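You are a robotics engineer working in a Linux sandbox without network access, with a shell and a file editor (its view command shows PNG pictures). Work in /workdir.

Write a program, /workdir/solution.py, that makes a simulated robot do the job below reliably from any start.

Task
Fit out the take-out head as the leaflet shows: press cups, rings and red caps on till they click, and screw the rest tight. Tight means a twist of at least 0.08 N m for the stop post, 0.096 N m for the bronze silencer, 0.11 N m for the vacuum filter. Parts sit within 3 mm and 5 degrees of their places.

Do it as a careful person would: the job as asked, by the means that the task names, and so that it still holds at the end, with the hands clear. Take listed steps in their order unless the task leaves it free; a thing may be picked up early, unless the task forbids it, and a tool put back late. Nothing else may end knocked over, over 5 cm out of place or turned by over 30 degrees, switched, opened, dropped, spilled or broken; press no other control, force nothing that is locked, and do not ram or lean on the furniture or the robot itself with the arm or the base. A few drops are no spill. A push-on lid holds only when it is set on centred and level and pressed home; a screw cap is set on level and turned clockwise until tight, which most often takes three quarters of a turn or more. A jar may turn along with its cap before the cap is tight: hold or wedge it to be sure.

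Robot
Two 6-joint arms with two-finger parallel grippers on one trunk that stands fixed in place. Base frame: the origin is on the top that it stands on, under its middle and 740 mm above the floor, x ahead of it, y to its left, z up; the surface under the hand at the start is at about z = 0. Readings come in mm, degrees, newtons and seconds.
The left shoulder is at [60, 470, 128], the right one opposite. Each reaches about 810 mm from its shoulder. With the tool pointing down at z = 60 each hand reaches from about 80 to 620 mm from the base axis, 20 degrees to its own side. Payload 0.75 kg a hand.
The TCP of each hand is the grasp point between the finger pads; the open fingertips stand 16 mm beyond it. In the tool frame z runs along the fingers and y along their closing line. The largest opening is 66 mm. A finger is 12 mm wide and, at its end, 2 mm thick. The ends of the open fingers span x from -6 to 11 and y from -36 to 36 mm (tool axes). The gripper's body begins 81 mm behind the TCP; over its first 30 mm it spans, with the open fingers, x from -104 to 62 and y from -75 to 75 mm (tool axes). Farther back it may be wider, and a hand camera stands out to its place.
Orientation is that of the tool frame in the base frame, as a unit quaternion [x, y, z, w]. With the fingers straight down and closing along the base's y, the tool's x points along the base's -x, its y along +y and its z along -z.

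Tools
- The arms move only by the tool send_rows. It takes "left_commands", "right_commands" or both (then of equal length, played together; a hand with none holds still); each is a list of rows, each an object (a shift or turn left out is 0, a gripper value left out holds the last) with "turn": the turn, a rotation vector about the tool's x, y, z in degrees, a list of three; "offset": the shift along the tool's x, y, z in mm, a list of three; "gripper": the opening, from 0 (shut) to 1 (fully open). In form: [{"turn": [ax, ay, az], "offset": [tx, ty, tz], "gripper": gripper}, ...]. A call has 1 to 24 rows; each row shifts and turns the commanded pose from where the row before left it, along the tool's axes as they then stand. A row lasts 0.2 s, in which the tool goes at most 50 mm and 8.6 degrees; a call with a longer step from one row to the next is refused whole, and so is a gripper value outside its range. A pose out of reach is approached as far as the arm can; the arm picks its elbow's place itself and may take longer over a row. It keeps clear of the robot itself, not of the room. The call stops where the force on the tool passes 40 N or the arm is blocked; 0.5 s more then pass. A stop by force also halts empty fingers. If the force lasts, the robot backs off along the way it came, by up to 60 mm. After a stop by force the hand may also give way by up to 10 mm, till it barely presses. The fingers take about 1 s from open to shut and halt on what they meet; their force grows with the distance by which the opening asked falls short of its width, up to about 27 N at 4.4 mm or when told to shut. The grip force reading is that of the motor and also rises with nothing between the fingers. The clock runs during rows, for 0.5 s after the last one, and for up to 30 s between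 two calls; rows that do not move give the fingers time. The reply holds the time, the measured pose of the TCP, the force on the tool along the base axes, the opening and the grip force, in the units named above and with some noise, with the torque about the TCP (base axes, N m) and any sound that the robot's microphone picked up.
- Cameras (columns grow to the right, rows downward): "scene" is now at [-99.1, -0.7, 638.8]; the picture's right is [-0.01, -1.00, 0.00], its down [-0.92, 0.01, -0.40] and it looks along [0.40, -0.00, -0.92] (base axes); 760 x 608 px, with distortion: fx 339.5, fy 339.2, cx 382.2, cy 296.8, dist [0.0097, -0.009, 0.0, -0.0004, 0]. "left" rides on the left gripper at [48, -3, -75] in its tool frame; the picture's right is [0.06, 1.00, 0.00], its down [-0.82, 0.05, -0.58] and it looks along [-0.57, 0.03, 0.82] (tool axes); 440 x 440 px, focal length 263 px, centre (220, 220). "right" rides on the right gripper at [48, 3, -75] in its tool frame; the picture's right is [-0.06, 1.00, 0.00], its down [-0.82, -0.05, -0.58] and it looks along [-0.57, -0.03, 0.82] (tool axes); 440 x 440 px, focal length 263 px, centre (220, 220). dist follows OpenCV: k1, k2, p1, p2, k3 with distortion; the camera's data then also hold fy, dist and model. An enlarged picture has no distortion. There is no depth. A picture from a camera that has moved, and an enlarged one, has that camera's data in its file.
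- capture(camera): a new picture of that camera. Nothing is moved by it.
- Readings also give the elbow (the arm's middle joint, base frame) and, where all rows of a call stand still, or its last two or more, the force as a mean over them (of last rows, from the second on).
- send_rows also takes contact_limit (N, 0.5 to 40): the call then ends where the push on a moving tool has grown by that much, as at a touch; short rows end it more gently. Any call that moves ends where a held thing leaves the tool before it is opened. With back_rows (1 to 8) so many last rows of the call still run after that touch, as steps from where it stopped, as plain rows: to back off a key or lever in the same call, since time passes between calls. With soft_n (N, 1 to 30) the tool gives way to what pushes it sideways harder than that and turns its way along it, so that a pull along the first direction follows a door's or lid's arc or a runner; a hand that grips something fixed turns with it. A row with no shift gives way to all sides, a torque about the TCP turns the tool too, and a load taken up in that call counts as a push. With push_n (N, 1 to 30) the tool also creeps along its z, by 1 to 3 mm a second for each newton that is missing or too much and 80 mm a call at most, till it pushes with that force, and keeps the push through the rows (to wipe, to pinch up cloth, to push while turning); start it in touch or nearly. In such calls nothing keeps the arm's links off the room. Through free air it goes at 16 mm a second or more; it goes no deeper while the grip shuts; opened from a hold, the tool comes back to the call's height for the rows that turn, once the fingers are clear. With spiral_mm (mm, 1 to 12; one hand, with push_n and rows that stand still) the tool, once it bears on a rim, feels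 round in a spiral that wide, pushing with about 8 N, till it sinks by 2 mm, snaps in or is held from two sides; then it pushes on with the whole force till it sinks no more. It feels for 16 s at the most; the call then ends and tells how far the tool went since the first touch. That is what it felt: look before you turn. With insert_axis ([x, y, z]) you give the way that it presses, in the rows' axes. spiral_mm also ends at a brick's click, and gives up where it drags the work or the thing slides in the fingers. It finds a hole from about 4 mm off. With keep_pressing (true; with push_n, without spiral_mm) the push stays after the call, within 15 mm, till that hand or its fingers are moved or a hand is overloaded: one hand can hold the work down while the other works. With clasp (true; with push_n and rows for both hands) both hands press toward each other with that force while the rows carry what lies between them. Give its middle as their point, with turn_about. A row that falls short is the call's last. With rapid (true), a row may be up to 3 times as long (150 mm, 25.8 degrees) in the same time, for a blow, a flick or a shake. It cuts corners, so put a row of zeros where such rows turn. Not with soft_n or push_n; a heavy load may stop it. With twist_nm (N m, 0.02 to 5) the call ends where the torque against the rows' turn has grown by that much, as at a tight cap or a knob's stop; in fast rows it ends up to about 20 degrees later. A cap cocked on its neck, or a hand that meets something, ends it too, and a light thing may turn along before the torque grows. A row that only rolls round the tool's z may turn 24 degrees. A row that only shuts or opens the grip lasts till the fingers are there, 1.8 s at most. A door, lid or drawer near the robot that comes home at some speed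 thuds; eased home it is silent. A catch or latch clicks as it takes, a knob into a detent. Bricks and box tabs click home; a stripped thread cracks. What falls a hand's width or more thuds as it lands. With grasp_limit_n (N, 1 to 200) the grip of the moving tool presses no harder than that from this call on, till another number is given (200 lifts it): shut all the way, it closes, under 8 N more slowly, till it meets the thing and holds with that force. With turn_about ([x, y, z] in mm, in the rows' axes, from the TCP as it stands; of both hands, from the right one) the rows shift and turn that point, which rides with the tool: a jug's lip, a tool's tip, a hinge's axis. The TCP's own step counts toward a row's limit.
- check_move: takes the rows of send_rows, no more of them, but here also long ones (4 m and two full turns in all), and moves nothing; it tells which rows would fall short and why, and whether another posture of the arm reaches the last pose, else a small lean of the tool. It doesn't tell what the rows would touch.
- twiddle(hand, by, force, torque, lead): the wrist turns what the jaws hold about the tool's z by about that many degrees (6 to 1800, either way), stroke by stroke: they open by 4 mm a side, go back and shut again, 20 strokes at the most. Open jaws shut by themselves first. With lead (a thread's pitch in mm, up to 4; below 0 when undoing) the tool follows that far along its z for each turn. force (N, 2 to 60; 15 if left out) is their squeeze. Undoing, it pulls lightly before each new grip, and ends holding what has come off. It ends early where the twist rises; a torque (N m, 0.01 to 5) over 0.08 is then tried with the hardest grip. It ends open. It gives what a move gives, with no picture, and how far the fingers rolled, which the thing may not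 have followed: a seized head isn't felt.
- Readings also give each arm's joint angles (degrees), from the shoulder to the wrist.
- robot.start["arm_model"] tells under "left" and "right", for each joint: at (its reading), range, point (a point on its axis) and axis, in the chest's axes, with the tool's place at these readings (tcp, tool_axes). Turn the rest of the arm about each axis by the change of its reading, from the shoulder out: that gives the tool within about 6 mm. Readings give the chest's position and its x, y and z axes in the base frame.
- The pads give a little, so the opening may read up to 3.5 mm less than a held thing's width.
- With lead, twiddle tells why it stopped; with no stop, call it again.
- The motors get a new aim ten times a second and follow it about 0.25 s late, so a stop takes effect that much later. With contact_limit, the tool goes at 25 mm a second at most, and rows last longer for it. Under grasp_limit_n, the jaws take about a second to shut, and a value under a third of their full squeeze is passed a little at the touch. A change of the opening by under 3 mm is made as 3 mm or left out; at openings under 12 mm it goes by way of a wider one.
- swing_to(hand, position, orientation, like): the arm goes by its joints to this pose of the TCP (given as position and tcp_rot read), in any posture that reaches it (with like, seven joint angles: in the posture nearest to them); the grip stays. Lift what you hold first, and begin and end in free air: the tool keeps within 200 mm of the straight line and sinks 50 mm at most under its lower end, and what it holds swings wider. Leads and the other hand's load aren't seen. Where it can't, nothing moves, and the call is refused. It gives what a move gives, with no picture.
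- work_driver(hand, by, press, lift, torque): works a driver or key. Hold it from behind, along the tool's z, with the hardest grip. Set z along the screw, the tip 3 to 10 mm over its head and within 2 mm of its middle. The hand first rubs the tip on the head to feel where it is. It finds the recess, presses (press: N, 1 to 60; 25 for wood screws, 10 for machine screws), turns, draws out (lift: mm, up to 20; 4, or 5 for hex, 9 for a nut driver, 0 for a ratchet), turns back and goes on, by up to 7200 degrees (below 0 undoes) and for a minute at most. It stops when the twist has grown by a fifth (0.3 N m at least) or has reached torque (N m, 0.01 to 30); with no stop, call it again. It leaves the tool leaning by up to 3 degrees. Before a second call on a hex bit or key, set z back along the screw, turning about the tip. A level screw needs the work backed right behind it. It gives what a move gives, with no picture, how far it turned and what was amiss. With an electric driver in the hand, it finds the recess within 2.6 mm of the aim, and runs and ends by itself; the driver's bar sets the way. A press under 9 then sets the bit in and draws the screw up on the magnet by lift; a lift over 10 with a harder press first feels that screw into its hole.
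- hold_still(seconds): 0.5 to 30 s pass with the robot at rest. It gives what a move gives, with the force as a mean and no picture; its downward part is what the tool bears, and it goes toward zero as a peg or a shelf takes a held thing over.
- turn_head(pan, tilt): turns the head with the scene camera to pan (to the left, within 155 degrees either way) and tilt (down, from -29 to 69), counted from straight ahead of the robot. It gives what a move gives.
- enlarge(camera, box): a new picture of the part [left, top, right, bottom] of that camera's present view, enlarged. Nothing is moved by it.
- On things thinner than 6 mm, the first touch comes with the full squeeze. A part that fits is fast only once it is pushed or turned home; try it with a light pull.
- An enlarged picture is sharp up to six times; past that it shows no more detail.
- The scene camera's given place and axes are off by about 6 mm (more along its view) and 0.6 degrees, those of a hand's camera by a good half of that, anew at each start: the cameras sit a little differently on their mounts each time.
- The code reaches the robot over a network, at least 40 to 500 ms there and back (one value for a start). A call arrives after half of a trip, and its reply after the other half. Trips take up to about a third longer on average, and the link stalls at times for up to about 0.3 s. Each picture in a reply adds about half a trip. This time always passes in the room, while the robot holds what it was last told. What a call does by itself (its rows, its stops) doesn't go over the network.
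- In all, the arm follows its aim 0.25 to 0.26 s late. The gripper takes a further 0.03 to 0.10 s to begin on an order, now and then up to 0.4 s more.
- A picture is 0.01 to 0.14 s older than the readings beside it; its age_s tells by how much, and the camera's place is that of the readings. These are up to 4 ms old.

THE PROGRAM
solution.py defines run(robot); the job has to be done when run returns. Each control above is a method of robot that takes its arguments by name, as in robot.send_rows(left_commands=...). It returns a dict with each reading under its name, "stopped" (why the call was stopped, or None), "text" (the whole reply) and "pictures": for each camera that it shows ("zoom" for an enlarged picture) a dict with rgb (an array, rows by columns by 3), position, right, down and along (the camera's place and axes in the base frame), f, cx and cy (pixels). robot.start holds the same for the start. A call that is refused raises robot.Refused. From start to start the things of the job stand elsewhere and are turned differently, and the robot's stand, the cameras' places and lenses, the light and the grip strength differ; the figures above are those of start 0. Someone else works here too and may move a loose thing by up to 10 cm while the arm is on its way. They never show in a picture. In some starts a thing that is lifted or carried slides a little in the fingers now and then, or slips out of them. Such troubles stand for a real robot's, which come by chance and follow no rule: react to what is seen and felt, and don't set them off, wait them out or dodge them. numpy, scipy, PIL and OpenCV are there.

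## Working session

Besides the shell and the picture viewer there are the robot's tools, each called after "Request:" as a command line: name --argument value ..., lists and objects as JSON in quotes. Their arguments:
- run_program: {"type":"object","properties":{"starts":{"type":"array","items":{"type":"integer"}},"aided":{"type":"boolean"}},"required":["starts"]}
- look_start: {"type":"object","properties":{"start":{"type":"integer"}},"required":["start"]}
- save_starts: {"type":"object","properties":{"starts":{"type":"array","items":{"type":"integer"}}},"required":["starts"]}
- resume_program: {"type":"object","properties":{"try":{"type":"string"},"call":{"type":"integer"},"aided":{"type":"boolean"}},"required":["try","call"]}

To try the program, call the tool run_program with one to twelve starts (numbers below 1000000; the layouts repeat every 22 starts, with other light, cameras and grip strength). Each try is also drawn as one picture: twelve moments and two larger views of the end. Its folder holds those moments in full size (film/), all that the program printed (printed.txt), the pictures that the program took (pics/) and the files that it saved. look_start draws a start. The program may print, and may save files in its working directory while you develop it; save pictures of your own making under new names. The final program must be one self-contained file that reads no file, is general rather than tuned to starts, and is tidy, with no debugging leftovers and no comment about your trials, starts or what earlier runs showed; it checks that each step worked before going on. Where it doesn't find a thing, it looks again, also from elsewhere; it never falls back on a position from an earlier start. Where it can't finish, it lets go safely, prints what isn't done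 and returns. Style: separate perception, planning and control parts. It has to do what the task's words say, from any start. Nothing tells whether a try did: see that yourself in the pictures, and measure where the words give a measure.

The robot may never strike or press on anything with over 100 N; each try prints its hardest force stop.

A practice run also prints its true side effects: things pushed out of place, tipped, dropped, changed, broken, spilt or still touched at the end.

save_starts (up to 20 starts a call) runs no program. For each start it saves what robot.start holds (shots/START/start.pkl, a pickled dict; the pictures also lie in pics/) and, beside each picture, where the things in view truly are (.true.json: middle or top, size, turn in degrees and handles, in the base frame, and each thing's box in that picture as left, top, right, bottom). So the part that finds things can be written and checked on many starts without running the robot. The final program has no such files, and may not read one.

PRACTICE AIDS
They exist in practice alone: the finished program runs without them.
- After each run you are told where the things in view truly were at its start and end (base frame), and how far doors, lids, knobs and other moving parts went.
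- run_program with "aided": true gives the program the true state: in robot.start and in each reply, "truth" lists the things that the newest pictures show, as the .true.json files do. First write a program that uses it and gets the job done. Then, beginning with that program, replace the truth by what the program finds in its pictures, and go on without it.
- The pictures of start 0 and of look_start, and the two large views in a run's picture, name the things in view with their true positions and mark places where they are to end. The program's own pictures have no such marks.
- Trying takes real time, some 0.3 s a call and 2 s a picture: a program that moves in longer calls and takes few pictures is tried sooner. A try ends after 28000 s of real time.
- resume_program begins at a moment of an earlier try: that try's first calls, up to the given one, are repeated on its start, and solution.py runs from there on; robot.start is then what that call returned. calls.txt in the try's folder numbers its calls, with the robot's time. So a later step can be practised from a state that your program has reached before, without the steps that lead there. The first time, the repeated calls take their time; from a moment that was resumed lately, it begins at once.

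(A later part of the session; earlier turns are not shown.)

Request:
run_program --starts '[2]' --aided true

```text
start 2: the program crashed; ended at 146 s after 110 calls; force stops 0; side effects: none; picture: runs/019_start2/film.png
truly, at the start (base frame, mm): take-out head plate middle [171.0, 8.0, 25.0], turned -78.0 degrees; suction cup middle [202.0, 422.0, 13.0], turned -80.0 degrees; centring ring middle [126.0, -229.0, 18.0], turned -57.0 degrees; suction cup middle [210.0, 319.0, 13.0], turned -64.0 degrees; centring ring middle [51.0, -339.0, 18.0], turned -58.0 degrees; suction cup middle [220.0, 266.0, 13.0], turned -90.0 degrees; centring ring middle [249.0, -194.0, 18.0], turned -116.0 degrees; suction cup middle [300.0, 90.0, 13.0], turned -115.0 degrees; centring ring middle [244.0, -270.0, 18.0], turned -102.0 degrees; blanking cap middle [135.0, 289.0, 10.0], turned -109.0 degrees; stop post middle [70.0, 197.0, 21.0], turned -116.0 degrees; blanking cap middle [230.0, 187.0, 10.0], turned -123.0 degrees; stop post middle [101.0, 246.0, 21.0], turned -97.0 degrees; bronze silencer middle [62.0, -264.0, 19.0], turned -96.0 degrees; vacuum filter middle [75.0, 319.0, 20.0], turned -96.0 degrees; insulating tape middle [580.0, -520.0, 10.0], turned -90.0 degrees
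truly, at the end (base frame, mm): take-out head plate middle [171.0, 8.0, 25.0], turned -78.0 degrees; suction cup middle [202.0, 422.0, 13.0], turned -80.0 degrees; centring ring middle [126.0, -229.0, 18.0], turned -57.0 degrees; suction cup middle [210.0, 319.0, 13.0], turned -64.0 degrees; centring ring middle [51.0, -339.0, 18.0], turned -58.0 degrees; suction cup middle [220.0, 266.0, 13.0], turned -90.0 degrees; centring ring middle [249.0, -194.0, 18.0], turned -116.0 degrees; suction cup middle [269.0, 2.0, 13.0], turned -49.0 degrees; centring ring middle [244.0, -270.0, 18.0], turned -102.0 degrees; blanking cap middle [135.0, 289.0, 10.0], turned -109.0 degrees; stop post middle [70.0, 197.0, 21.0], turned -116.0 degrees; blanking cap middle [230.0, 187.0, 10.0], turned -123.0 degrees; stop post middle [101.0, 246.0, 21.0], turned -97.0 degrees; bronze silencer middle [62.0, -264.0, 19.0], turned -96.0 degrees; vacuum filter middle [75.0, 319.0, 20.0], turned -96.0 degrees; leaflet middle [467.0, 38.0, 133.0], turned -93.0 degrees
there is no clear way for the right hand; looking again
cpu 9 s
Traceback (most recent call last):
  File "solution.py", line 1599, in run
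    try: _run(Recorder(robot))
         ~~~~^^^^^^^^^^^^^^^^^
  File "solution.py", line 1540, in run
    job.do()
    ~~~~~~^^
  File "solution.py", line 1526, in do
    self.fit(site)
    ~~~~~~~~^^^^^^
  File "solution.py", line 1567, in g
    r = f(*a, **k)
  File "solution.py", line 1501, in fit
    self.pick(arm, part)
    ~~~~~~~~~^^^^^^^^^^^
  File "solution.py", line 1567, in g
    r = f(*a, **k)
  File "solution.py", line 1354, in pick
    part = self.eyes.sight_around(self.eyes.hand_view(arm, close=False), part)
  File "solution.py", line 1567, in g
    r = f(*a, **k)
  File "solution.py", line 884, in sight_around
    seen = self.find_parts(view, places)
  File "solution.py", line 863, in find_parts
    found = [part for kind in KINDS if kind in kinds for part in parts_among(view.pictures, camera, kind, places)]
                                                                 ~~~~~~~~~~~^^^^^^^^^^^^^^^^^^^^^^^^^^^^^^^^^^^^^
  File "solution.py", line 636, in parts_among
    found.append(part_near(pictures, camera, kind, place))
                 ~~~~~~~~~^^^^^^^^^^^^^^^^^^^^^^^^^^^^^^^
  File "solution.py", line 615, in part_near
    score, pose = best_pose(picture, pose, silhouette_marks(kind.solid, pose, margin), shifts @ rest[:3, :3])
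                  ~~~~~~~~~^^^^^^^^^^^^^^^^^^^^^^^^^^^^^^^^^^^^^^^^^^^^^^^^^^^^^^^^^^^^^^^^^^^^^^^^^^^^^^^^^^
  File "solution.py", line 577, in best_pose
    scores, steps = scan(picture, pose, marks, shifts, turns)
                    ~~~~^^^^^^^^^^^^^^^^^^^^^^^^^^^^^^^^^^^^^
  File "solution.py", line 573, in scan
    return np.concatenate(scores) / sum(max(weight, 0) for _, _, weight in marks), np.vstack(steps)
           ~~~~~~~~~~~~~~^^^^^^^^
ValueError: zero-dimensional arrays cannot be concatenated
```

```bash
cd /workdir && ls && wc -l src/*.py dev/dbg.py && cat runs/019_start2/trace.txt | cut -c1-220 | tail -120
```

```text
dev
mont.py
pics
runs
shots
solution.py
src
start0
v
  112 src/a_geom.py
  307 src/b_things.py
  228 src/c_see.py
  275 src/d_eyes.py
  208 src/e_plan.py
  149 src/f_arm.py
  265 src/g_job.py
   62 dev/dbg.py
 1606 total
   #20 sight_plate left True sup 0.97 len 357 w 1.00 step [-0.24  0.06  0.01  0.06  0.11 -0.  ] plate [172.81   8.95  12.45] [ 0.57  0.6   0.07 -1.97 -0.72 -0.71]
   #20 plan_route n 12 clr 57 to [278. -76. 150.   0.   0. -25.]
   #23 settle miss [-0.39  0.84 -1.32] drift [ 0.42 -0.33 -0.01 -1.16 -0.41  1.03]
   #25 sight_plate left True sup 0.92 len 483 w 1.00 step [-0.9   0.2   0.9  -0.02  0.21 -0.07] plate [172.84  10.12  12.56] [ 0.54  0.4   0.32 -1.98 -0.75 -0.67]
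   #25 plan_route n 13 clr 91 to [230.   0. 230.   0.   0.   0.]
   #26 plan_route n 18 clr 116 to [439.  74. 215.   0.   0.   0.]
   #29 settle miss [ 1.24  0.49 -0.4 ] drift [ 0.23  0.09 -0.05 -0.8  -0.15  0.28]
   #31 sight_fingers sup 1.00 len 76 w 1.00 step [ 0.73 -2.44  2.18  0.04 -0.01  0.06]
   #31 sight_plate right True sup 0.99 len 472 w 1.00 step [ 0.13  1.14  2.36  0.95 -2.67 -0.23] plate [171.96   9.88  12.44] [-1.84  0.88 -1.05  1.74  2.16 -5.81]
   #31 plan_route n 11 clr 69 to [449.  74. 150.  75.   0.   0.]
   #34 settle miss [ 0.22 -0.33  0.98] drift [ 0.25 -0.13  0.09 -0.94 -0.27  0.44]
   #36 sight_plate right True sup 0.99 len 397 w 1.00 step [-0.19 -0.81  0.17  0.29 -0.22 -0.12] plate [173.54  10.39  12.65] [-1.95  1.44 -1.94  1.62  2.68 -6.08]
   #36 plan_route n 22 clr 74 to [449.  74. 150. -75.   0.   0.]
   #39 settle miss [ 1.17  0.27 -1.07] drift [ 0.09  0.01  0.09 -0.88 -0.42  0.35]
   #41 sight_plate right True sup 0.98 len 336 w 1.00 step [ 2.22  0.27 -0.5  -0.24 -0.35  0.05] plate [171.35   9.72  12.36] [-1.63  0.87 -1.09  1.72  2.18 -5.44]
   #41 plan_route n 12 clr 82 to [299.  74. 150.   0.   0. -25.]
   #44 settle miss [ 0.41 -0.52  0.11] drift [ 0.3  -0.04  0.08 -1.53 -0.29  0.97]
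   #46 sight_plate right True sup 0.96 len 365 w 1.00 step [ 0.45  1.58  2.69 -0.24 -0.31 -0.16] plate [167.64   7.89  11.96] [-1.15  0.12  0.09  1.67  1.63 -4.53]
   #46 plan_route n 14 clr 88 to [230.   0. 230.   0.   0.   0.]
   #50 sight_plate scene True sup 1.00 len 438 w 1.00 step [ 0.68  0.17 -0.21 -0.01 -0.47 -0.01] plate [168.72   7.48  11.99] 
   #50 survey plate [168.72   7.48  11.99] leaflet [368.  40.  -4.]
      cup q1.00 [298.6  89.3  12.8]
      cup q1.00 [202.3 421.3  12.5]
      cup q1.00 [219.7 265.8  12.6]
      cup q1.00 [210.1 318.2  12.5]
      ring q1.00 [ 240.5 -271.3   18. ]
      ring q1.00 [ 123.1 -230.    18. ]
      ring q1.00 [ 246.8 -195.4   17.9]
      ring q1.00 [  46.7 -338.9   18.2]
      cap q1.00 [229.8 186.2  10. ]
      cap q1.00 [134.3 289.4  10. ]
      silencer q1.00 [  58.2 -264.3   19.5]
      filter q1.00 [ 74.8 320.   20.1]
      post q1.00 [100.3 247.   20.9]
      post q1.00 [ 69.3 197.3  20.8]
#51 fit =========== suction cup (-28, -102) t=83
#51 pick left cup q1.00 [298.6  89.3  12.8]
   #52 reachable (0.0, 0.0) clr 20.3 rank 0
   #52 plan_route n 17 clr 41 to [450. -58. 135.   0.   0.   0.]
   #54 settle miss [ 1.73 -0.4   1.45] drift [-0.03 -0.2  -0.52 -0.48 -0.03  0.41]
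   #55 sight_around cup q1.00 [296.8  89.4  12.7] moved [-1.79  0.09 -0.05] n=14
   #56 settle miss [0.18 0.43 1.16] drift [-0.08 -0.34 -0.52 -0.46  0.13  0.11]
   #57 sight_again cup q1.00 [296.3  88.8  11.5] sup 1.00 len 95 w 1.00 step [-0.54 -0.64 -1.19 -0.08  0.13  0.  ]
   #59 settle miss [-0.53  0.3  -1.16] drift [-0.08 -0.26 -0.41 -0.37  0.04  0.33]
   #60 sight_again cup q1.00 [296.4  89.   11.5] sup 1.00 len 96 w 1.00 step [ 0.11  0.27 -0.06 -0.02  0.05 -0.  ]
   #62 pick w 11.9 held [ 0.28  0.   18.12]
#63 set_down left [264.   0.   0.]
   #63 reachable (75.0, 0.0) clr 12.4 rank 0
   #63 plan_route n 10 clr 69 to [513. -67. 135.  75.   0.  -0.]
   #65 settle miss [ 0.91 -0.32 -1.11] drift [-0.08  0.07 -0.78 -0.57  0.25  0.08]
   #66 sight_held foot [-0.36  0.15 19.4 ] pivot -1.8 sup 0.74 len 75 w 0.71 step [ 0.64  0.15 -1.27 -0.03  1.81  0.  ]
   #67 settle miss [ 0.14 -0.53  1.51] drift [-0.17 -0.07 -0.84 -0.31  0.25  0.34]
   #68 bear {'sink': 2.5} [1.04 0.46 2.84] F [1.0, -3.2, 5.4] w 11.9
   #69 bear {'sink': 2.5} [0.63 1.59 0.05] F [1.9, -2.9, 4.5] w 11.9
   #70 bear {'sink': np.float64(2.0548248887201197)} [ 0.81  1.41 -2.05] F [0.3, -3.4, 8.2] w 11.9
   #71 bear {'ease': True} [ 0.81  1.38 -2.02] F [-1.0, 0.7, 1.9] w 12.2
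#74 pick right cup q1.00 [264.    0.   12.5]
PRINT there is no clear way for the right hand; looking again
   #101 plan_route n 20 clr 76 to [230.   0. 230.   0.   0.   0.]
   #105 sight_plate scene True sup 1.00 len 438 w 1.00 step [ 0.66  0.17 -0.1   0.   -0.39  0.  ] plate [168.7    7.47  12.  ] 
   #105 survey plate [168.7    7.47  12.  ] leaflet [368.  40.  -4.]
      cup q1.00 [202.2 421.3  12.5]
      cup q1.00 [219.7 265.7  12.6]
      cup q1.00 [267.5   1.5  12.6]
      cup q1.00 [210.  318.1  12.6]
      ring q1.00 [ 240.6 -271.3   18. ]
      ring q1.00 [ 246.8 -195.4   17.9]
      ring q1.00 [  46.8 -339.    18.2]
      ring q1.00 [ 123.2 -230.    18.1]
      cap q1.00 [229.8 186.2   9.9]
      cap q1.00 [134.3 289.4  10. ]
      silencer q1.00 [  58.2 -264.4   19.5]
      filter q1.00 [ 74.8 320.   20.2]
      post q1.00 [100.3 247.   20.9]
      post q1.00 [ 69.4 197.3  20.9]
#106 fit =========== suction cup (-28, -102) t=134
#106 pick left cup q1.00 [267.5   1.5  12.6]
   #107 reachable (45.0, 0.0) clr 12.4 rank 0
   #107 plan_route n 20 clr 72 to [513. -66. 135.  45.   0.  -0.]
   #109 settle miss [-0.9   0.54 -2.25] drift [-0.1  -0.03 -0.45 -0.31 -0.01  0.22]
Traceback (most recent call last):
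  File "solution.py", line 1599, in run
    try: _run(Recorder(robot))
         ~~~~^^^^^^^^^^^^^^^^^
  File "solution.py", line 1540, in run
    job.do()
    ~~~~~~^^
  File "solution.py", line 1526, in do
    self.fit(site)
    ~~~~~~~~^^^^^^
  File "solution.py", line 1567, in g
    r = f(*a, **k)
  File "solution.py", line 1501, in fit
    self.pick(arm, part)
    ~~~~~~~~~^^^^^^^^^^^
  File "solution.py", line 1567, in g
    r = f(*a, **k)
  File "solution.py", line 1354, in pick
    part = self.eyes.sight_around(self.eyes.hand_view(arm, close=False), part)
  File "solution.py", line 1567, in g
    r = f(*a, **k)
  File "solution.py", line 884, in sight_around
    seen = self.find_parts(view, places)
  File "solution.py", line 863, in find_parts
    found = [part for kind in KINDS if kind in kinds for part in parts_among(view.pictures, camera, kind, places)]
                                                                 ~~~~~~~~~~~^^^^^^^^^^^^^^^^^^^^^^^^^^^^^^^^^^^^^
  File "solution.py", line 636, in parts_among
    found.append(part_near(pictures, camera, kind, place))
                 ~~~~~~~~~^^^^^^^^^^^^^^^^^^^^^^^^^^^^^^^
  File "solution.py", line 615, in part_near
    score, pose = best_pose(picture, pose, silhouette_marks(kind.solid, pose, margin), shifts @ rest[:3, :3])
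                  ~~~~~~~~~^^^^^^^^^^^^^^^^^^^^^^^^^^^^^^^^^^^^^^^^^^^^^^^^^^^^^^^^^^^^^^^^^^^^^^^^^^^^^^^^^^
  File "solution.py", line 577, in best_pose
    scores, steps = scan(picture, pose, marks, shifts, turns)
                    ~~~~^^^^^^^^^^^^^^^^^^^^^^^^^^^^^^^^^^^^^
  File "solution.py", line 573, in scan
    return np.concatenate(scores) / sum(max(weight, 0) for _, _, weight in marks), np.vstack(steps)
           ~~~~~~~~~~~~~~^^^^^^^^
ValueError: zero-dimensional arrays cannot be concatenated
```

```bash
cd /workdir && cat src/g_job.py
```

```text
class Job:
    HOVER = 60   # how far above a grasp the hand looks at the part
    ATTEMPTS = 5

    def __init__(self, robot):
        self.eyes = Eyes(robot)
        self.calibration = self.eyes.calibration
        self.arms = [Arm(robot, side, self.calibration) for side in SIDES]

    # Getting about

    def travel(self, arm, goal):
        """Takes a hand to this stance, or to travelling height above it, with the other hand out of the way."""
        if goal is not PARKED:
            for other in self.arms:
                if other is not arm:
                    self.park(other)
        arm.rise_to(TRAVEL_HEIGHT)
        goal = np.r_[goal[:2], max(goal[2], TRAVEL_HEIGHT), goal[3:]]
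        arm.glide(plan_route(Room(self.eyes), arm.chain, arm.shape, arm.stance, goal))

    def park(self, arm):
        if abs(arm.stance - PARKED)[:3].max() > 20:
            self.travel(arm, PARKED)

    def hover(self, arm, tool):
        self.travel(arm, stance_of(arm.chain, tool))
        arm.settle(tool, 4, tries=3)

    def reachable(self, arm, options, tool_for):
        """The first of these rolls and leans with which the arm can come straight down."""
        for roll, lean, clearance in options[:25]:
            tool = tool_for(roll, lean)
            high = raised(tool, max(TRAVEL_HEIGHT - tool[2, 3], 0))
            inward = [np.r_[CORRIDOR, stance[1], 200, 0, 0, 0] for stance in (arm.stance, stance_of(arm.chain, tool))]
            if clearance > -1 and arm.can_reach([*tools_at(arm.chain, inward), high, tool]):
                return roll, lean
        raise Mishap(f'there is no clear way for the {arm.side} hand')

    def survey(self):
        for arm in self.arms:
            self.park(arm)
        self.eyes.survey()

    def prepare(self):
        """Clears the view, then calibrates each arm on the plate."""
        for arm in self.arms:
            start = arm.stance
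            arm.glide(stances_through([start, np.r_[CORRIDOR, start[1:]], PARKED]))
        self.eyes.survey()
        for arm in self.arms:
            good = 0
            for stance in plan_looks(Room(self.eyes), arm.chain, self.eyes.plate):
                self.travel(arm, stance)
                arm.settle(tools_at(arm.chain, stance)[0], 25, tries=1)
                good += self.eyes.sight_plate(self.eyes.hand_view(arm, calibrate=not good), lost=not good)
            if good < 2:
                raise Mishap(f'the {arm.side} camera does not find the plate')
        self.calibration.loosen(0)
        self.survey()

    # Handling a part

    def pick(self, arm, part):
        kind = part.kind
        arm.grip(wide_opening(kind))
        for _ in range(3):
            room = Room(self.eyes, without=part)
            roll, lean = self.reachable(arm, plan_grasps(room, arm.chain, part),
                                        lambda roll, lean: grasp_of(arm.chain, part, roll, lean))
            planned = grasp_of(arm.chain, part, roll, lean)
            self.hover(arm, raised(planned, self.HOVER))
            part = self.eyes.sight_around(self.eyes.hand_view(arm, close=False), part)
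            grasp = grasp_of(arm.chain, part, roll, lean)
            clearance = Room(self.eyes, without=part).clearance_above(grasp, arm.shape)
            if norm((grasp - planned)[:3, 3]) < 15 and clearance > min(room.clearance_above(planned, arm.shape) - 1, 4):
                break
        for _ in range(2):
            arm.settle(grasp, 0.8, rise=30, tries=4)
            part = self.eyes.sight_again(self.eyes.hand_view(arm, wide=False), part)
            grasp = grasp_of(arm.chain, part, roll, lean)
            if norm((grasp - arm.tool)[:3, 3]) < 2:
                break
        arm.grip(0)
        if arm.opening < 0.8 * kind.solid.radius:
            raise Mishap(f'the fingers missed the {kind.name}')
        self.eyes.parts.remove(part)
        foot = carry(inv(arm.tool), part.pose[:3, 3]) * (1, 0, 1)
        arm.held = Part(kind, frame(foot, (0, 180 - lean, 0)))
        arm.rise_to(TRAVEL_HEIGHT)
        self.check_hold(arm)

    def check_hold(self, arm):
        if arm.opening < 0.8 * arm.held.kind.solid.radius:
            raise Mishap(f'the {arm.held.kind.name} has slipped out of the fingers')

    def let_go(self, arm, goal):
        arm.bear(goal, ease=True)
        kind, arm.held = arm.held.kind, None
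        arm.grip(2 * kind.solid.radius + 10)

    def set_down(self, arm, place):
        """Stands the held part on a free place."""
        kind = arm.held.kind

        def tool_for(roll, lean=0):
            return placing(arm.chain, arm.held, place, roll)

        roll, _ = self.reachable(arm, ranked_turns(Room(self.eyes), tool_for, hand_shape(wide_opening(kind))), tool_for)
        self.hover(arm, raised(tool_for(roll), 45))
        self.eyes.sight_held(self.eyes.hand_view(arm, wide=False), arm)
        goal = tool_for(roll)
        arm.settle(raised(goal, 4), 1.5)
        self.lower(arm, goal, -1.5)
        part = Part(kind, frame(place))
        self.let_go(arm, goal)
        self.eyes.parts.append(part)
        arm.rise_to(TRAVEL_HEIGHT)
        return part

    def lower(self, arm, goal, depth=0.0):
        """Lets the tool sink without force till it rests on something or is at this height over the goal."""
        for _ in range(24):
            height = arm.tool[2, 3] - goal[2, 3]
            if height < depth + 0.3 or arm.clicked:
                break
            arm.bear(goal, sink=min(2.5, height - depth + 0.5))
            if arm.tool[2, 3] - goal[2, 3] > height - 0.5:
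                break
        return arm.tool[2, 3] - goal[2, 3]

    def line_up(self, arm, site, roll):
        """Brings the held part just over its pin. Gives the tool's frame for the part in its seat."""
        kind = site.kind
        above = (CUP.seat + CUP.solid.height - RING.seat if kind is RING else kind.entry) + 1.5

        def goal():
            return placing(arm.chain, arm.held, carry(self.eyes.plate, site.seat[:3, 3]), roll)

        self.hover(arm, raised(goal(), max(kind.entry + 35, above + 20)))
        self.check_hold(arm)
        view = self.eyes.hand_view(arm)
        self.eyes.sight_held(view, arm)
        self.calibration.loosen(2, arm.side)
        if not self.eyes.sight_plate(view):
            raise Mishap('the plate is not where it was')
        for _ in range(3):
            aimed = goal()
            arm.settle(raised(aimed, above), 0.4)
            self.eyes.sight_held(self.eyes.hand_view(arm, wide=False), arm)
            if norm((goal() - aimed)[:2, 3]) < 0.7:
                break
        return goal()

    def press(self, arm, goal, most):
        """Pushes harder and harder till the part clicks home. Tells whether it did."""
        self.lower(arm, goal)
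        for force in np.arange(2, most + 1, 2):
            if arm.clicked or arm.stopped or arm.tool[2, 3] < goal[2, 3] - 4:
                break
            arm.bear(goal, sink=1, force=force)
        return arm.clicked

    def press_on(self, arm, site):
        def tool_for(roll, lean=0):
            return placing(arm.chain, arm.held, carry(self.eyes.plate, site.seat[:3, 3]), roll)

        options = ranked_turns(Room(self.eyes, without=site), tool_for, hand_shape(wide_opening(site.kind)))
        goal = self.line_up(arm, site, self.reachable(arm, options, tool_for)[0])
        clicked = self.press(arm, goal, 24)
        self.let_go(arm, goal)
        return clicked

    def screw_on(self, arm, site):
        kind, seat = site.kind, carry(self.eyes.plate, site.seat[:3, 3])
        first, last = plan_stroke(Room(self.eyes, without=site), arm.chain, kind, seat)
        goal = self.line_up(arm, site, first)
        self.lower(arm, goal)
        arm.bear(goal, sink=1, force=2)
        for stroke in range(int(1900 // (first - last)) + 1):
            arm.roll(first - last, twist_nm=kind.twist + 0.01)
            if arm.stopped:
                break
            if stroke == 0:
                arm.bear(goal, ease=True)
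            arm.grip(2 * kind.solid.radius + 9)
            arm.roll(last - first)
            arm.grip(0)
        else:
            self.let_go(arm, goal)
            return False
        twist = 0
        for _ in range(6):
            arm.roll(5)
            twist = max(twist, arm.twist)
            if twist > 1.6 * kind.twist + 0.08:
                break
        arm.held = None
        arm.grip(2 * kind.solid.radius + 10)
        return twist > kind.twist + 0.07

    def inspect(self, arm, site):
        """Rises off a part and gives how far it stands above its seat, or None if it isn't on its pin."""
        arm.rise_to(arm.tool[2, 3] + 45)
        self.calibration.loosen(3, arm.side)
        return self.eyes.sight_fitted(self.eyes.hand_view(arm), site)

    # The whole job

    def nearest_arm(self, point):
        return min(self.arms, key=lambda arm: distance_from(arm.chain, point))

    def fit(self, site):
        seat = carry(self.eyes.plate, site.seat[:3, 3])
        parts = [part for part in self.eyes.parts if part.kind is site.kind and part.upright]
        if not parts:
            raise Mishap(f'no loose {site.kind.name} is to be seen')
        part = min(parts, key=lambda part: norm(part.middle - seat))
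        arm = self.nearest_arm(part.middle)
        self.pick(arm, part)
        if distance_from(arm.chain, seat) > REACH:
            spot = plan_spot(Room(self.eyes), self.eyes.plate, [arm.chain for arm in self.arms], site.kind)
            part = self.set_down(arm, spot)
            arm = self.nearest_arm(seat)
            self.pick(arm, part)
        home = (self.screw_on if site.kind.twist else self.press_on)(arm, site)
        gap = self.inspect(arm, site)
        site.done = home and gap is not None and gap < 2
        if not site.done:
            raise Mishap(f'the {site.kind.name} is not home')

    def recover(self):
        for arm in self.arms:
            if arm.held and arm.opening > 0.8 * arm.held.kind.solid.radius:
                self.set_down(arm, plan_spot(Room(self.eyes), self.eyes.plate, [arm.chain], arm.held.kind))
            arm.held = None
            arm.grip(max(arm.opening, 30))
        self.survey()

    def do(self):
        self.prepare()
        for site in self.eyes.sites:
            for _ in range(self.ATTEMPTS):
                try:
                    self.fit(site)
                    break
                except Mishap as mishap:
                    print(f'{mishap}; looking again')
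                    if site.filled:
                        break
                    self.recover()
        for arm in self.arms:
            self.park(arm)


def run(robot):
    job = Job(robot)
    try:
        job.do()
    except (Mishap, robot.Refused) as trouble:
        print(f'Stopped: {trouble}')
    missing = [site.kind.name for site in job.eyes.sites if not site.done]
    print('Not done: ' + ', '.join(missing) if missing else 'The take-out head is fitted out.')
```

```bash
cd /workdir && cat src/e_plan.py src/f_arm.py
```

```text
# ======================================================================================================
# Planning
# ======================================================================================================

TIP = 15.5             # how far the fingertips stand beyond the TCP
TRAVEL_HEIGHT = 135    # of the TCP; what it holds then clears everything on the plate
REACH = 540            # from the shoulder, as far as the arm works well with its fingers down
ROLL_LIMIT = 160
CORRIDOR = 250         # at this distance from its shoulder a hand can swing round freely
PARKED = np.array([230, 0, 230, 0, 0, 0.0])


# A stance gives the tool's pose round its shoulder: radius, azimuth, height, roll, sway and lean.

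def tools_at(chain, stances):
    radius, azimuth, height, roll, sway, lean = np.atleast_2d(stances).T
    tools = np.tile(np.eye(4), (len(radius), 1, 1))
    tools[:, :3, :3] = Rotation.from_euler('ZXY', np.c_[azimuth + roll, sway, lean + 180], degrees=True).as_matrix()
    tools[:, :2, 3] = chain.shoulder[:2] + radius[:, None] * np.c_[np.cos(np.radians(azimuth)), np.sin(np.radians(azimuth))]
    tools[:, 2, 3] = height
    return tools


def stance_over(chain, point, roll=0.0, lean=0.0):
    x, y = point[:2] - chain.shoulder[:2]
    return np.array([np.hypot(x, y), np.degrees(np.arctan2(y, x)), point[2], roll, 0, lean])


def stance_of(chain, tool):
    stance = stance_over(chain, tool[:3, 3])
    yaw, stance[4], stance[5] = Rotation.from_matrix(tool[:3, :3] * (-1, 1, -1)).as_euler('ZXY', degrees=True)
    stance[3] = wrapped(yaw - stance[1])
    return stance


def holding(chain, place, in_hand, roll, lean):
    """The tool's frame that brings a point of the tool frame to this place."""
    tool = tools_at(chain, stance_over(chain, place, roll, lean))[0]
    tool[:3, 3] -= tool[:3, :3] @ in_hand
    return tool


def hand_shape(opening, held=None):
    """Points on the hand, and on what it holds, in the tool frame."""
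    fingers = [(2.5 + across * (5.5 + 0.3 * up), side * (opening / 2 + out), 16 - up)
               for up in (0, 6, 13, 21, 30, 45, 70) for across in (-1, 0, 1) for side in (1, -1)
               for out in (0.1 * up, 2 + min(0.47 * up, 22))]
    rail = box_points((-33, 0, 33), about(77, 11), (-78, -105))
    camera = box_points((45, 62), (-12, 12), (-72, -100))
    motor = box_points(np.linspace(-122, -50, 6), about(32, 16), (-100, -145))
    wrist = [Solid.circle(45, height, 20)[0] for height in (-150, -200, -240)]
    return np.vstack([fingers, rail, camera, motor, *wrist] + ([carry(held.pose, held.kind.solid.hull())] if held else []))


class Room:
    """What the hands have to keep clear of."""

    def __init__(self, eyes, without=None):
        self.to_plate = inv(eyes.plate)
        self.to_leaflet = None if eyes.leaflet is None else inv(eyes.leaflet)
        posts = [(0, 0, *block) for block in POLE_BLOCKS]
        for chain in eyes.calibration.chains.values():
            posts += [(*chain.shoulder[:2], 110, 20), (*chain.shoulder[:2], 62, 170)]
        for solid, place in plate_solids([site for site in eyes.sites if site is not without]):
            posts.append((*carry(eyes.plate, place)[:2], solid.radius, place[2] + solid.height))
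        for part in eyes.parts:
            if part is not without:
                hull = carry(part.pose, part.kind.solid.hull())
                posts.append((*part.middle[:2], norm((hull - part.middle)[:, :2], axis=1).max(), hull[:, 2].max()))
        self.posts = np.array(posts)

    def distance(self, points):
        """From each point to the nearest obstacle; the table and the plate count from 6 mm under their tops."""
        along = POLE_ENDS[1] - POLE_ENDS[0]
        on_pole = POLE_ENDS[0] + np.outer(np.clip((points - POLE_ENDS[0]) @ along / (along @ along), 0, 1), along)
        local = carry(self.to_plate, points)
        distances = [norm(points - on_pole, axis=1) - POLE_RADIUS - 8, 3 * points[:, 2] + 6,
                     np.maximum((abs(local[:, :2]) - PLATE_HALF).max(1), 3 * (local[:, 2] - PLATE_TOP) + 6)]
        if self.to_leaflet is not None:
            x, y, z = carry(self.to_leaflet, points).T
            up = unit(LEAFLET_TOP)
            distances.append(np.max([z * up[0] - x * up[2], abs(y) - LEAFLET_HALF, z - LEAFLET_TOP[2], x - LEAFLET_DEPTH], 0) - 6)
        distances, low = np.min(distances, 0), points[:, 2] < 200
        x, y, radius, top = self.posts.T
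        beside = np.hypot(points[low, :1] - x, points[low, 1:2] - y) - radius
        distances[low] = np.minimum(distances[low], np.maximum(beside, points[low, 2:] - top).min(1))
        return distances

    def clearance(self, tools, shape):
        return np.array([self.distance(carry(tool, shape)).min() for tool in tools])

    def clearance_above(self, tool, shape):
        """The least clearance on the way straight down to this frame."""
        heights = np.linspace(0, max(TRAVEL_HEIGHT - tool[2, 3], 0), 4)
        return self.clearance([raised(tool, height) for height in heights], shape).min()


def stances_through(corners):
    """Steps from stance to stance that are short enough for a row each."""
    steps = []
    for start, end in zip(corners, corners[1:]):
        radius, azimuth, height, roll, sway, lean = end - start
        way = norm([radius, np.radians(azimuth) * max(start[0], end[0]), height])
        count = int(np.ceil(max(way / 30, norm([azimuth + roll, sway, lean]) / 7)))
        steps += [start + (end - start) * (index + 1) / count for index in range(count)]
    return np.array(steps or corners[-1:])


def plan_route(room, chain, shape, start, goal):
    """The stances of a clear way at travelling height: direct, or drawn in toward the shoulder."""
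    options = [[start, goal]]
    for radius in (min(start[0], goal[0]), 340, CORRIDOR):
        for rolls in ((start[3], goal[3]), (start[3],) * 2, (goal[3],) * 2, (0, 0)):
            first, second = start.copy(), goal.copy()
            first[0], second[0], (first[3], second[3]) = radius, radius, rolls
            options.append([start, first, second, goal])
    best, least = None, np.inf
    for corners in options:
        stances = stances_through(corners)
        if len(stances) < least:
            cost = len(stances) + (np.maximum(18 - room.clearance(tools_at(chain, stances), shape), 0) ** 2).sum() / 10
            if cost < least:
                best, least = stances, cost
    return best


def wide_opening(kind):
    return 2 * kind.solid.radius + 14


def grasp_point(kind):
    """Where a standing part's axis is to pass the fingertips, in the tool frame."""
    return np.array([0.0 if kind.twist else 1.0, 0, TIP])


def grasp_of(chain, part, roll, lean):
    return holding(chain, part.pose[:3, 3] + (0, 0, part.kind.hold), grasp_point(part.kind), roll, lean)


def ranked_turns(room, tool_for, shape, leans=(0,), wanted=0):
    """Rolls and leans with their clearances, the best first."""
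    options = [(roll, lean, room.clearance_above(tool_for(roll, lean), shape))
               for lean in leans for roll in about(ROLL_LIMIT - 10, 15)]
    return sorted(options, key=lambda option: abs(option[0] - wanted) / 40 + abs(option[1]) / 3 - min(option[2], 12))


def plan_grasps(room, chain, part):
    return ranked_turns(room, lambda roll, lean: grasp_of(chain, part, roll, lean),
                        hand_shape(wide_opening(part.kind)), leans=(0, -12, 12))


def pivot_of(held):
    """By how much a held part is turned about the closing line of the fingers."""
    return np.degrees(np.arctan2(held.pose[0, 2], -held.pose[2, 2]))


def placing(chain, held, place, roll):
    """The tool's frame that stands the held part upright at this place."""
    return holding(chain, place, held.pose[:3, 3], roll, pivot_of(held) if abs(pivot_of(held)) > 2 else 0)


def plan_stroke(room, chain, kind, seat):
    """The rolls between which the hand can turn freely on a screwed part, the higher first."""
    rolls = about(ROLL_LIMIT, 10)
    tools = [grasp_of(chain, Part(kind, frame(seat)), roll, 0) for roll in rolls]
    shape = hand_shape(wide_opening(kind))
    clearances = np.minimum([room.clearance_above(tool, shape[shape[:, 2] < -60]) - 8 for tool in tools],
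                            room.clearance(tools, shape))
    spans = [(high, low) for high in range(len(rolls)) for low in range(max(high - 24, 0), high - 5)]
    high, low = max(spans, key=lambda span: 4 * min(clearances[span[1]:span[0] + 1].min(), 5) + span[0] - span[1]
                    - abs(rolls[span[0]] + rolls[span[1]]) / 100)
    return rolls[high], rolls[low]


def distance_from(chain, point):
    return norm(point[:2] - chain.shoulder[:2])


def plan_spot(room, plate, chains, kind):
    """A free place to stand a part on, within good reach of these arms."""
    table = box_points(np.arange(60, 440, 12), about(400, 12), 0)
    places = np.vstack([table, carry(plate, box_points(about(40, 4), about(124, 4), PLATE_TOP))])
    on_table = np.arange(len(places)) < len(table)
    space = room.distance(places + (0, 0, 8)) - kind.solid.radius + np.where(on_table, 0, 6)
    reach = np.max([norm(places[:, :2] - chain.shoulder[:2], axis=1) for chain in chains], 0)
    costs = np.maximum(reach - REACH + 30, 0) / 3 - np.minimum(space, 20) + np.where(on_table, 0, 8)
    options = []
    for _ in range(6):
        index = costs.argmin()
        part = Part(kind, frame(places[index]))
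        clearance = min(plan_grasps(room, chain, part)[0][2] for chain in chains)
        options.append((costs[index] - 2 * min(clearance, 10), index))
        costs[norm(places - places[index], axis=1) < 25] = np.inf
    return places[min(options)[1]]


def plan_looks(room, chain, plate):
    """Stances that show the plate from different sides, to calibrate the arm by."""
    near_half = carry(plate, (0, 50 * np.sign(carry(inv(plate), chain.shoulder)[1]), 0))
    radius, azimuth = stance_over(chain, near_half)[:2]
    looks = []
    for back, height, wanted, lean in ((10, 215, 0, 0), (0, 150, 70, 0), (0, 150, -70, 0), (150, 150, 0, -25)):
        options = [np.array([min(radius, 480) - back, azimuth, height, roll, 0, lean]) for roll in about(90, 15)]
        clearances = room.clearance(tools_at(chain, options), hand_shape(66))
        looks.append(options[np.argmax(np.minimum(clearances, 35) - abs(about(90, 15) - wanted) / 15)])
    return looks


# ======================================================================================================
# Control
# ======================================================================================================

class Arm:
    """Moves one arm. Its joints are soft and stick, so their aims lead the wanted angles by a modelled lag."""
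    FULL_OPENING = 66
    EASING = (1.15, 1, 0.7, 0.45, 0.25, 0.12, 0.04, 0)
    RUN_UP = np.array([0.4, -0.6, 0, 0.8, 0.5, 1.0])                    # so that each joint arrives from one side
    SOFTNESS = np.degrees([0, 1 / 125, 0.7 / 190, 0, 0, 0])             # of the joints that push, for each N m
    SLACK = np.array([0, 0.7, 0.35, 0, 0, 0])                           # by this the push goes before the arm rises

    def __init__(self, robot, side, calibration):
        self.robot, self.side, self.calibration, self.chain = robot, side, calibration, calibration.chains[side]
        self.angles = np.array(robot.start[side + '_joint angles'])[Chain.JOINTS]
        self.note(robot.start)
        self.aim, self.headings, self.drift = self.angles.copy(), np.ones(6), np.zeros(6)
        self.held = None

    def note_tool(self, tool):
        self.angles = self.chain.inverse(tool, self.angles)

    def note(self, reply):
        self.angles = np.array(reply[self.side + '_joint angles'])[Chain.JOINTS]
        self.note_tool(frame_of(Rotation.from_quat(reply[self.side + '_tcp_rot']).as_matrix(), reply[self.side + '_position']))
        self.opening, self.twist = reply[self.side + '_grip_width'], reply[self.side + '_ft_torque'][2]
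        self.text, self.stopped = reply['text'], reply['stopped']

    @property
    def tool(self):
        return self.chain.forward(self.angles + self.calibration.offsets(self.side))

    @property
    def stance(self):
        return stance_of(self.chain, self.tool)

    @property
    def shape(self):
        return hand_shape(self.opening, self.held)

    def path_through(self, tools):
        """The joint readings at which the tool truly has these frames."""
        offsets, path = self.calibration.offsets(self.side), [self.angles]
        for tool in tools:
            path.append(self.chain.inverse(tool, path[-1] + offsets) - offsets)
        return path[1:]

    def lag(self, angles, headings):
        """By how much the joints come to rest off their aims after moving these ways."""
        radius = distance_from(self.chain, self.chain.forward(angles)[:3, 3])
        return self.drift + np.where(
            headings > 0, [-0.1, -0.41 + 0.0012 * radius, -0.1, -0.24, -0.3, -0.2],
            [0.06, min(2.3, 0.12 + 0.0048 * radius), 0.87 + 0.0017 * max(0, radius - 400), 0.22, 0.28, 0.07])

    def rows_to(self, aims, longest=45, sharpest=8):
        rows, start = [], self.chain.forward(self.aim)
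        for end in map(self.chain.forward, aims):
            whole = step_of(inv(start) @ end)
            count = max(1, int(np.ceil(max(norm(whole[:3]) / longest, norm(whole[3:]) / sharpest))))
            poses = [between(start, end, index / count) for index in range(count + 1)]
            steps = [step_of(inv(before) @ after) for before, after in zip(poses, poses[1:])]
            rows += [{'offset': step[:3].tolist(), 'turn': step[3:].tolist()} for step in steps]
            start = end
        return rows

    def send(self, rows, aim, may_stop=False, **options):
        """Plays rows that lead to this aim."""
        for first in range(0, len(rows), 24):
            self.note(self.robot.send_rows(**{self.side + '_commands': rows[first:first + 24]}, **options))
            if self.stopped or 'out of reach' in self.text:
                self.aim, self.drift = self.angles.copy(), np.zeros(6)
                if not may_stop:
                    raise Mishap(f'the {self.side} arm was stopped: {self.stopped or "out of reach"}')
                return
        self.aim = aim

    def can_reach(self, tools):
        path = self.path_through(tools)
        if ((path < self.chain.limits[:, 0] + 1) | (path > self.chain.limits[:, 1] - 1)).any():
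            return False
        rows = self.rows_to(path, longest=900, sharpest=60)
        return 'fall short' not in self.robot.check_move(**{self.side + '_commands': rows})['text']

    def follow(self, path):
        aims, before = [], self.angles
        for angles in path:
            headings = np.where(abs(angles - before) > 0.02, np.sign(angles - before), self.headings)
            if not aims and (headings != self.headings)[1:3].any():
                aims.append(self.aim + 0.85 * (self.lag(before, self.headings) - self.lag(before, headings)))
            aims.append(angles - self.lag(angles, headings))
            self.headings, before = headings, angles
        self.send(self.rows_to(aims), aims[-1])

    def glide(self, stances):
        self.follow(self.path_through(tools_at(self.chain, stances)))

    def shift_to(self, goal, step):
        start = self.tool
        count = max(1, int(np.ceil(norm(goal[:3, 3] - start[:3, 3]) / step)))
        self.follow(self.path_through([between(start, goal, (index + 1) / count) for index in range(count)]))

    def rise_to(self, height):
        """Goes straight up, slowly at first."""
        start = self.tool
        way = height - start[2, 3]
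        if way > 3:
            heights = [share for share in (3, 6, 10, 15, 22, 32, 45, 65, 90) if share < way - 2] + [way]
            self.follow(self.path_through([raised(start, share) for share in heights]))

    def settle(self, goal, tolerance, rise=20, tries=6):
        """Comes down on the goal again and again, learning the aims' drift, till it arrives closely enough."""
        end, high = self.path_through([goal, raised(goal, rise)])
        drifts = []
        for _ in range(tries):
            if self.tool[2, 3] < goal[2, 3] + rise - 5:
                self.shift_to(raised(goal, 0.6 * rise), 4)
            self.follow([end + (high - end + self.RUN_UP) * share for share in self.EASING])
            drifts.append(self.drift + self.angles - self.aim - self.lag(end, self.headings))
            self.drift = np.mean(drifts[-2:], 0)
            miss = self.tool[:3, 3] - goal[:3, 3]
            if norm(miss[:2]) < tolerance and abs(miss[2]) < 1 + tolerance:
                break
        self.resting_lag = self.angles - self.aim
        if norm(miss) > 3 + tolerance:
            raise Mishap(f'the {self.side} arm does not get to its goal')

    def bear(self, goal, sink=0.0, force=0.0, ease=False):
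        """After settling, goes on down over the goal by a step from where the tool is, and pushes with a force."""
        angles, = self.path_through([raised(goal, self.tool[2, 3] - sink - goal[2, 3])])
        torques = -np.degrees(self.chain.solve(angles)[1][2]) / 1000 * force
        aim = angles - self.resting_lag + self.SOFTNESS * torques - ease * self.SLACK
        self.send(self.rows_to([aim], 10), aim, may_stop=True)

    def roll(self, angle, **options):
        """Turns clockwise as seen from above, by the last joint alone."""
        count = int(np.ceil(abs(angle) / 20))
        sense = -np.sign(self.chain.solve(self.angles)[1][5, 5])
        self.headings[5] = sense * np.sign(angle)
        self.send([{'turn': [0, 0, float(angle / count)]}] * count, self.aim + np.eye(6)[5] * sense * angle,
                  may_stop=True, **options)

    def grip(self, opening):
        self.send([{'gripper': float(min(opening / self.FULL_OPENING, 1))}], self.aim, may_stop=True)

    @property
    def clicked(self):
        return any(line.startswith('heard') and ('snap' in line or 'click' in line) for line in self.text.split('\n'))
```

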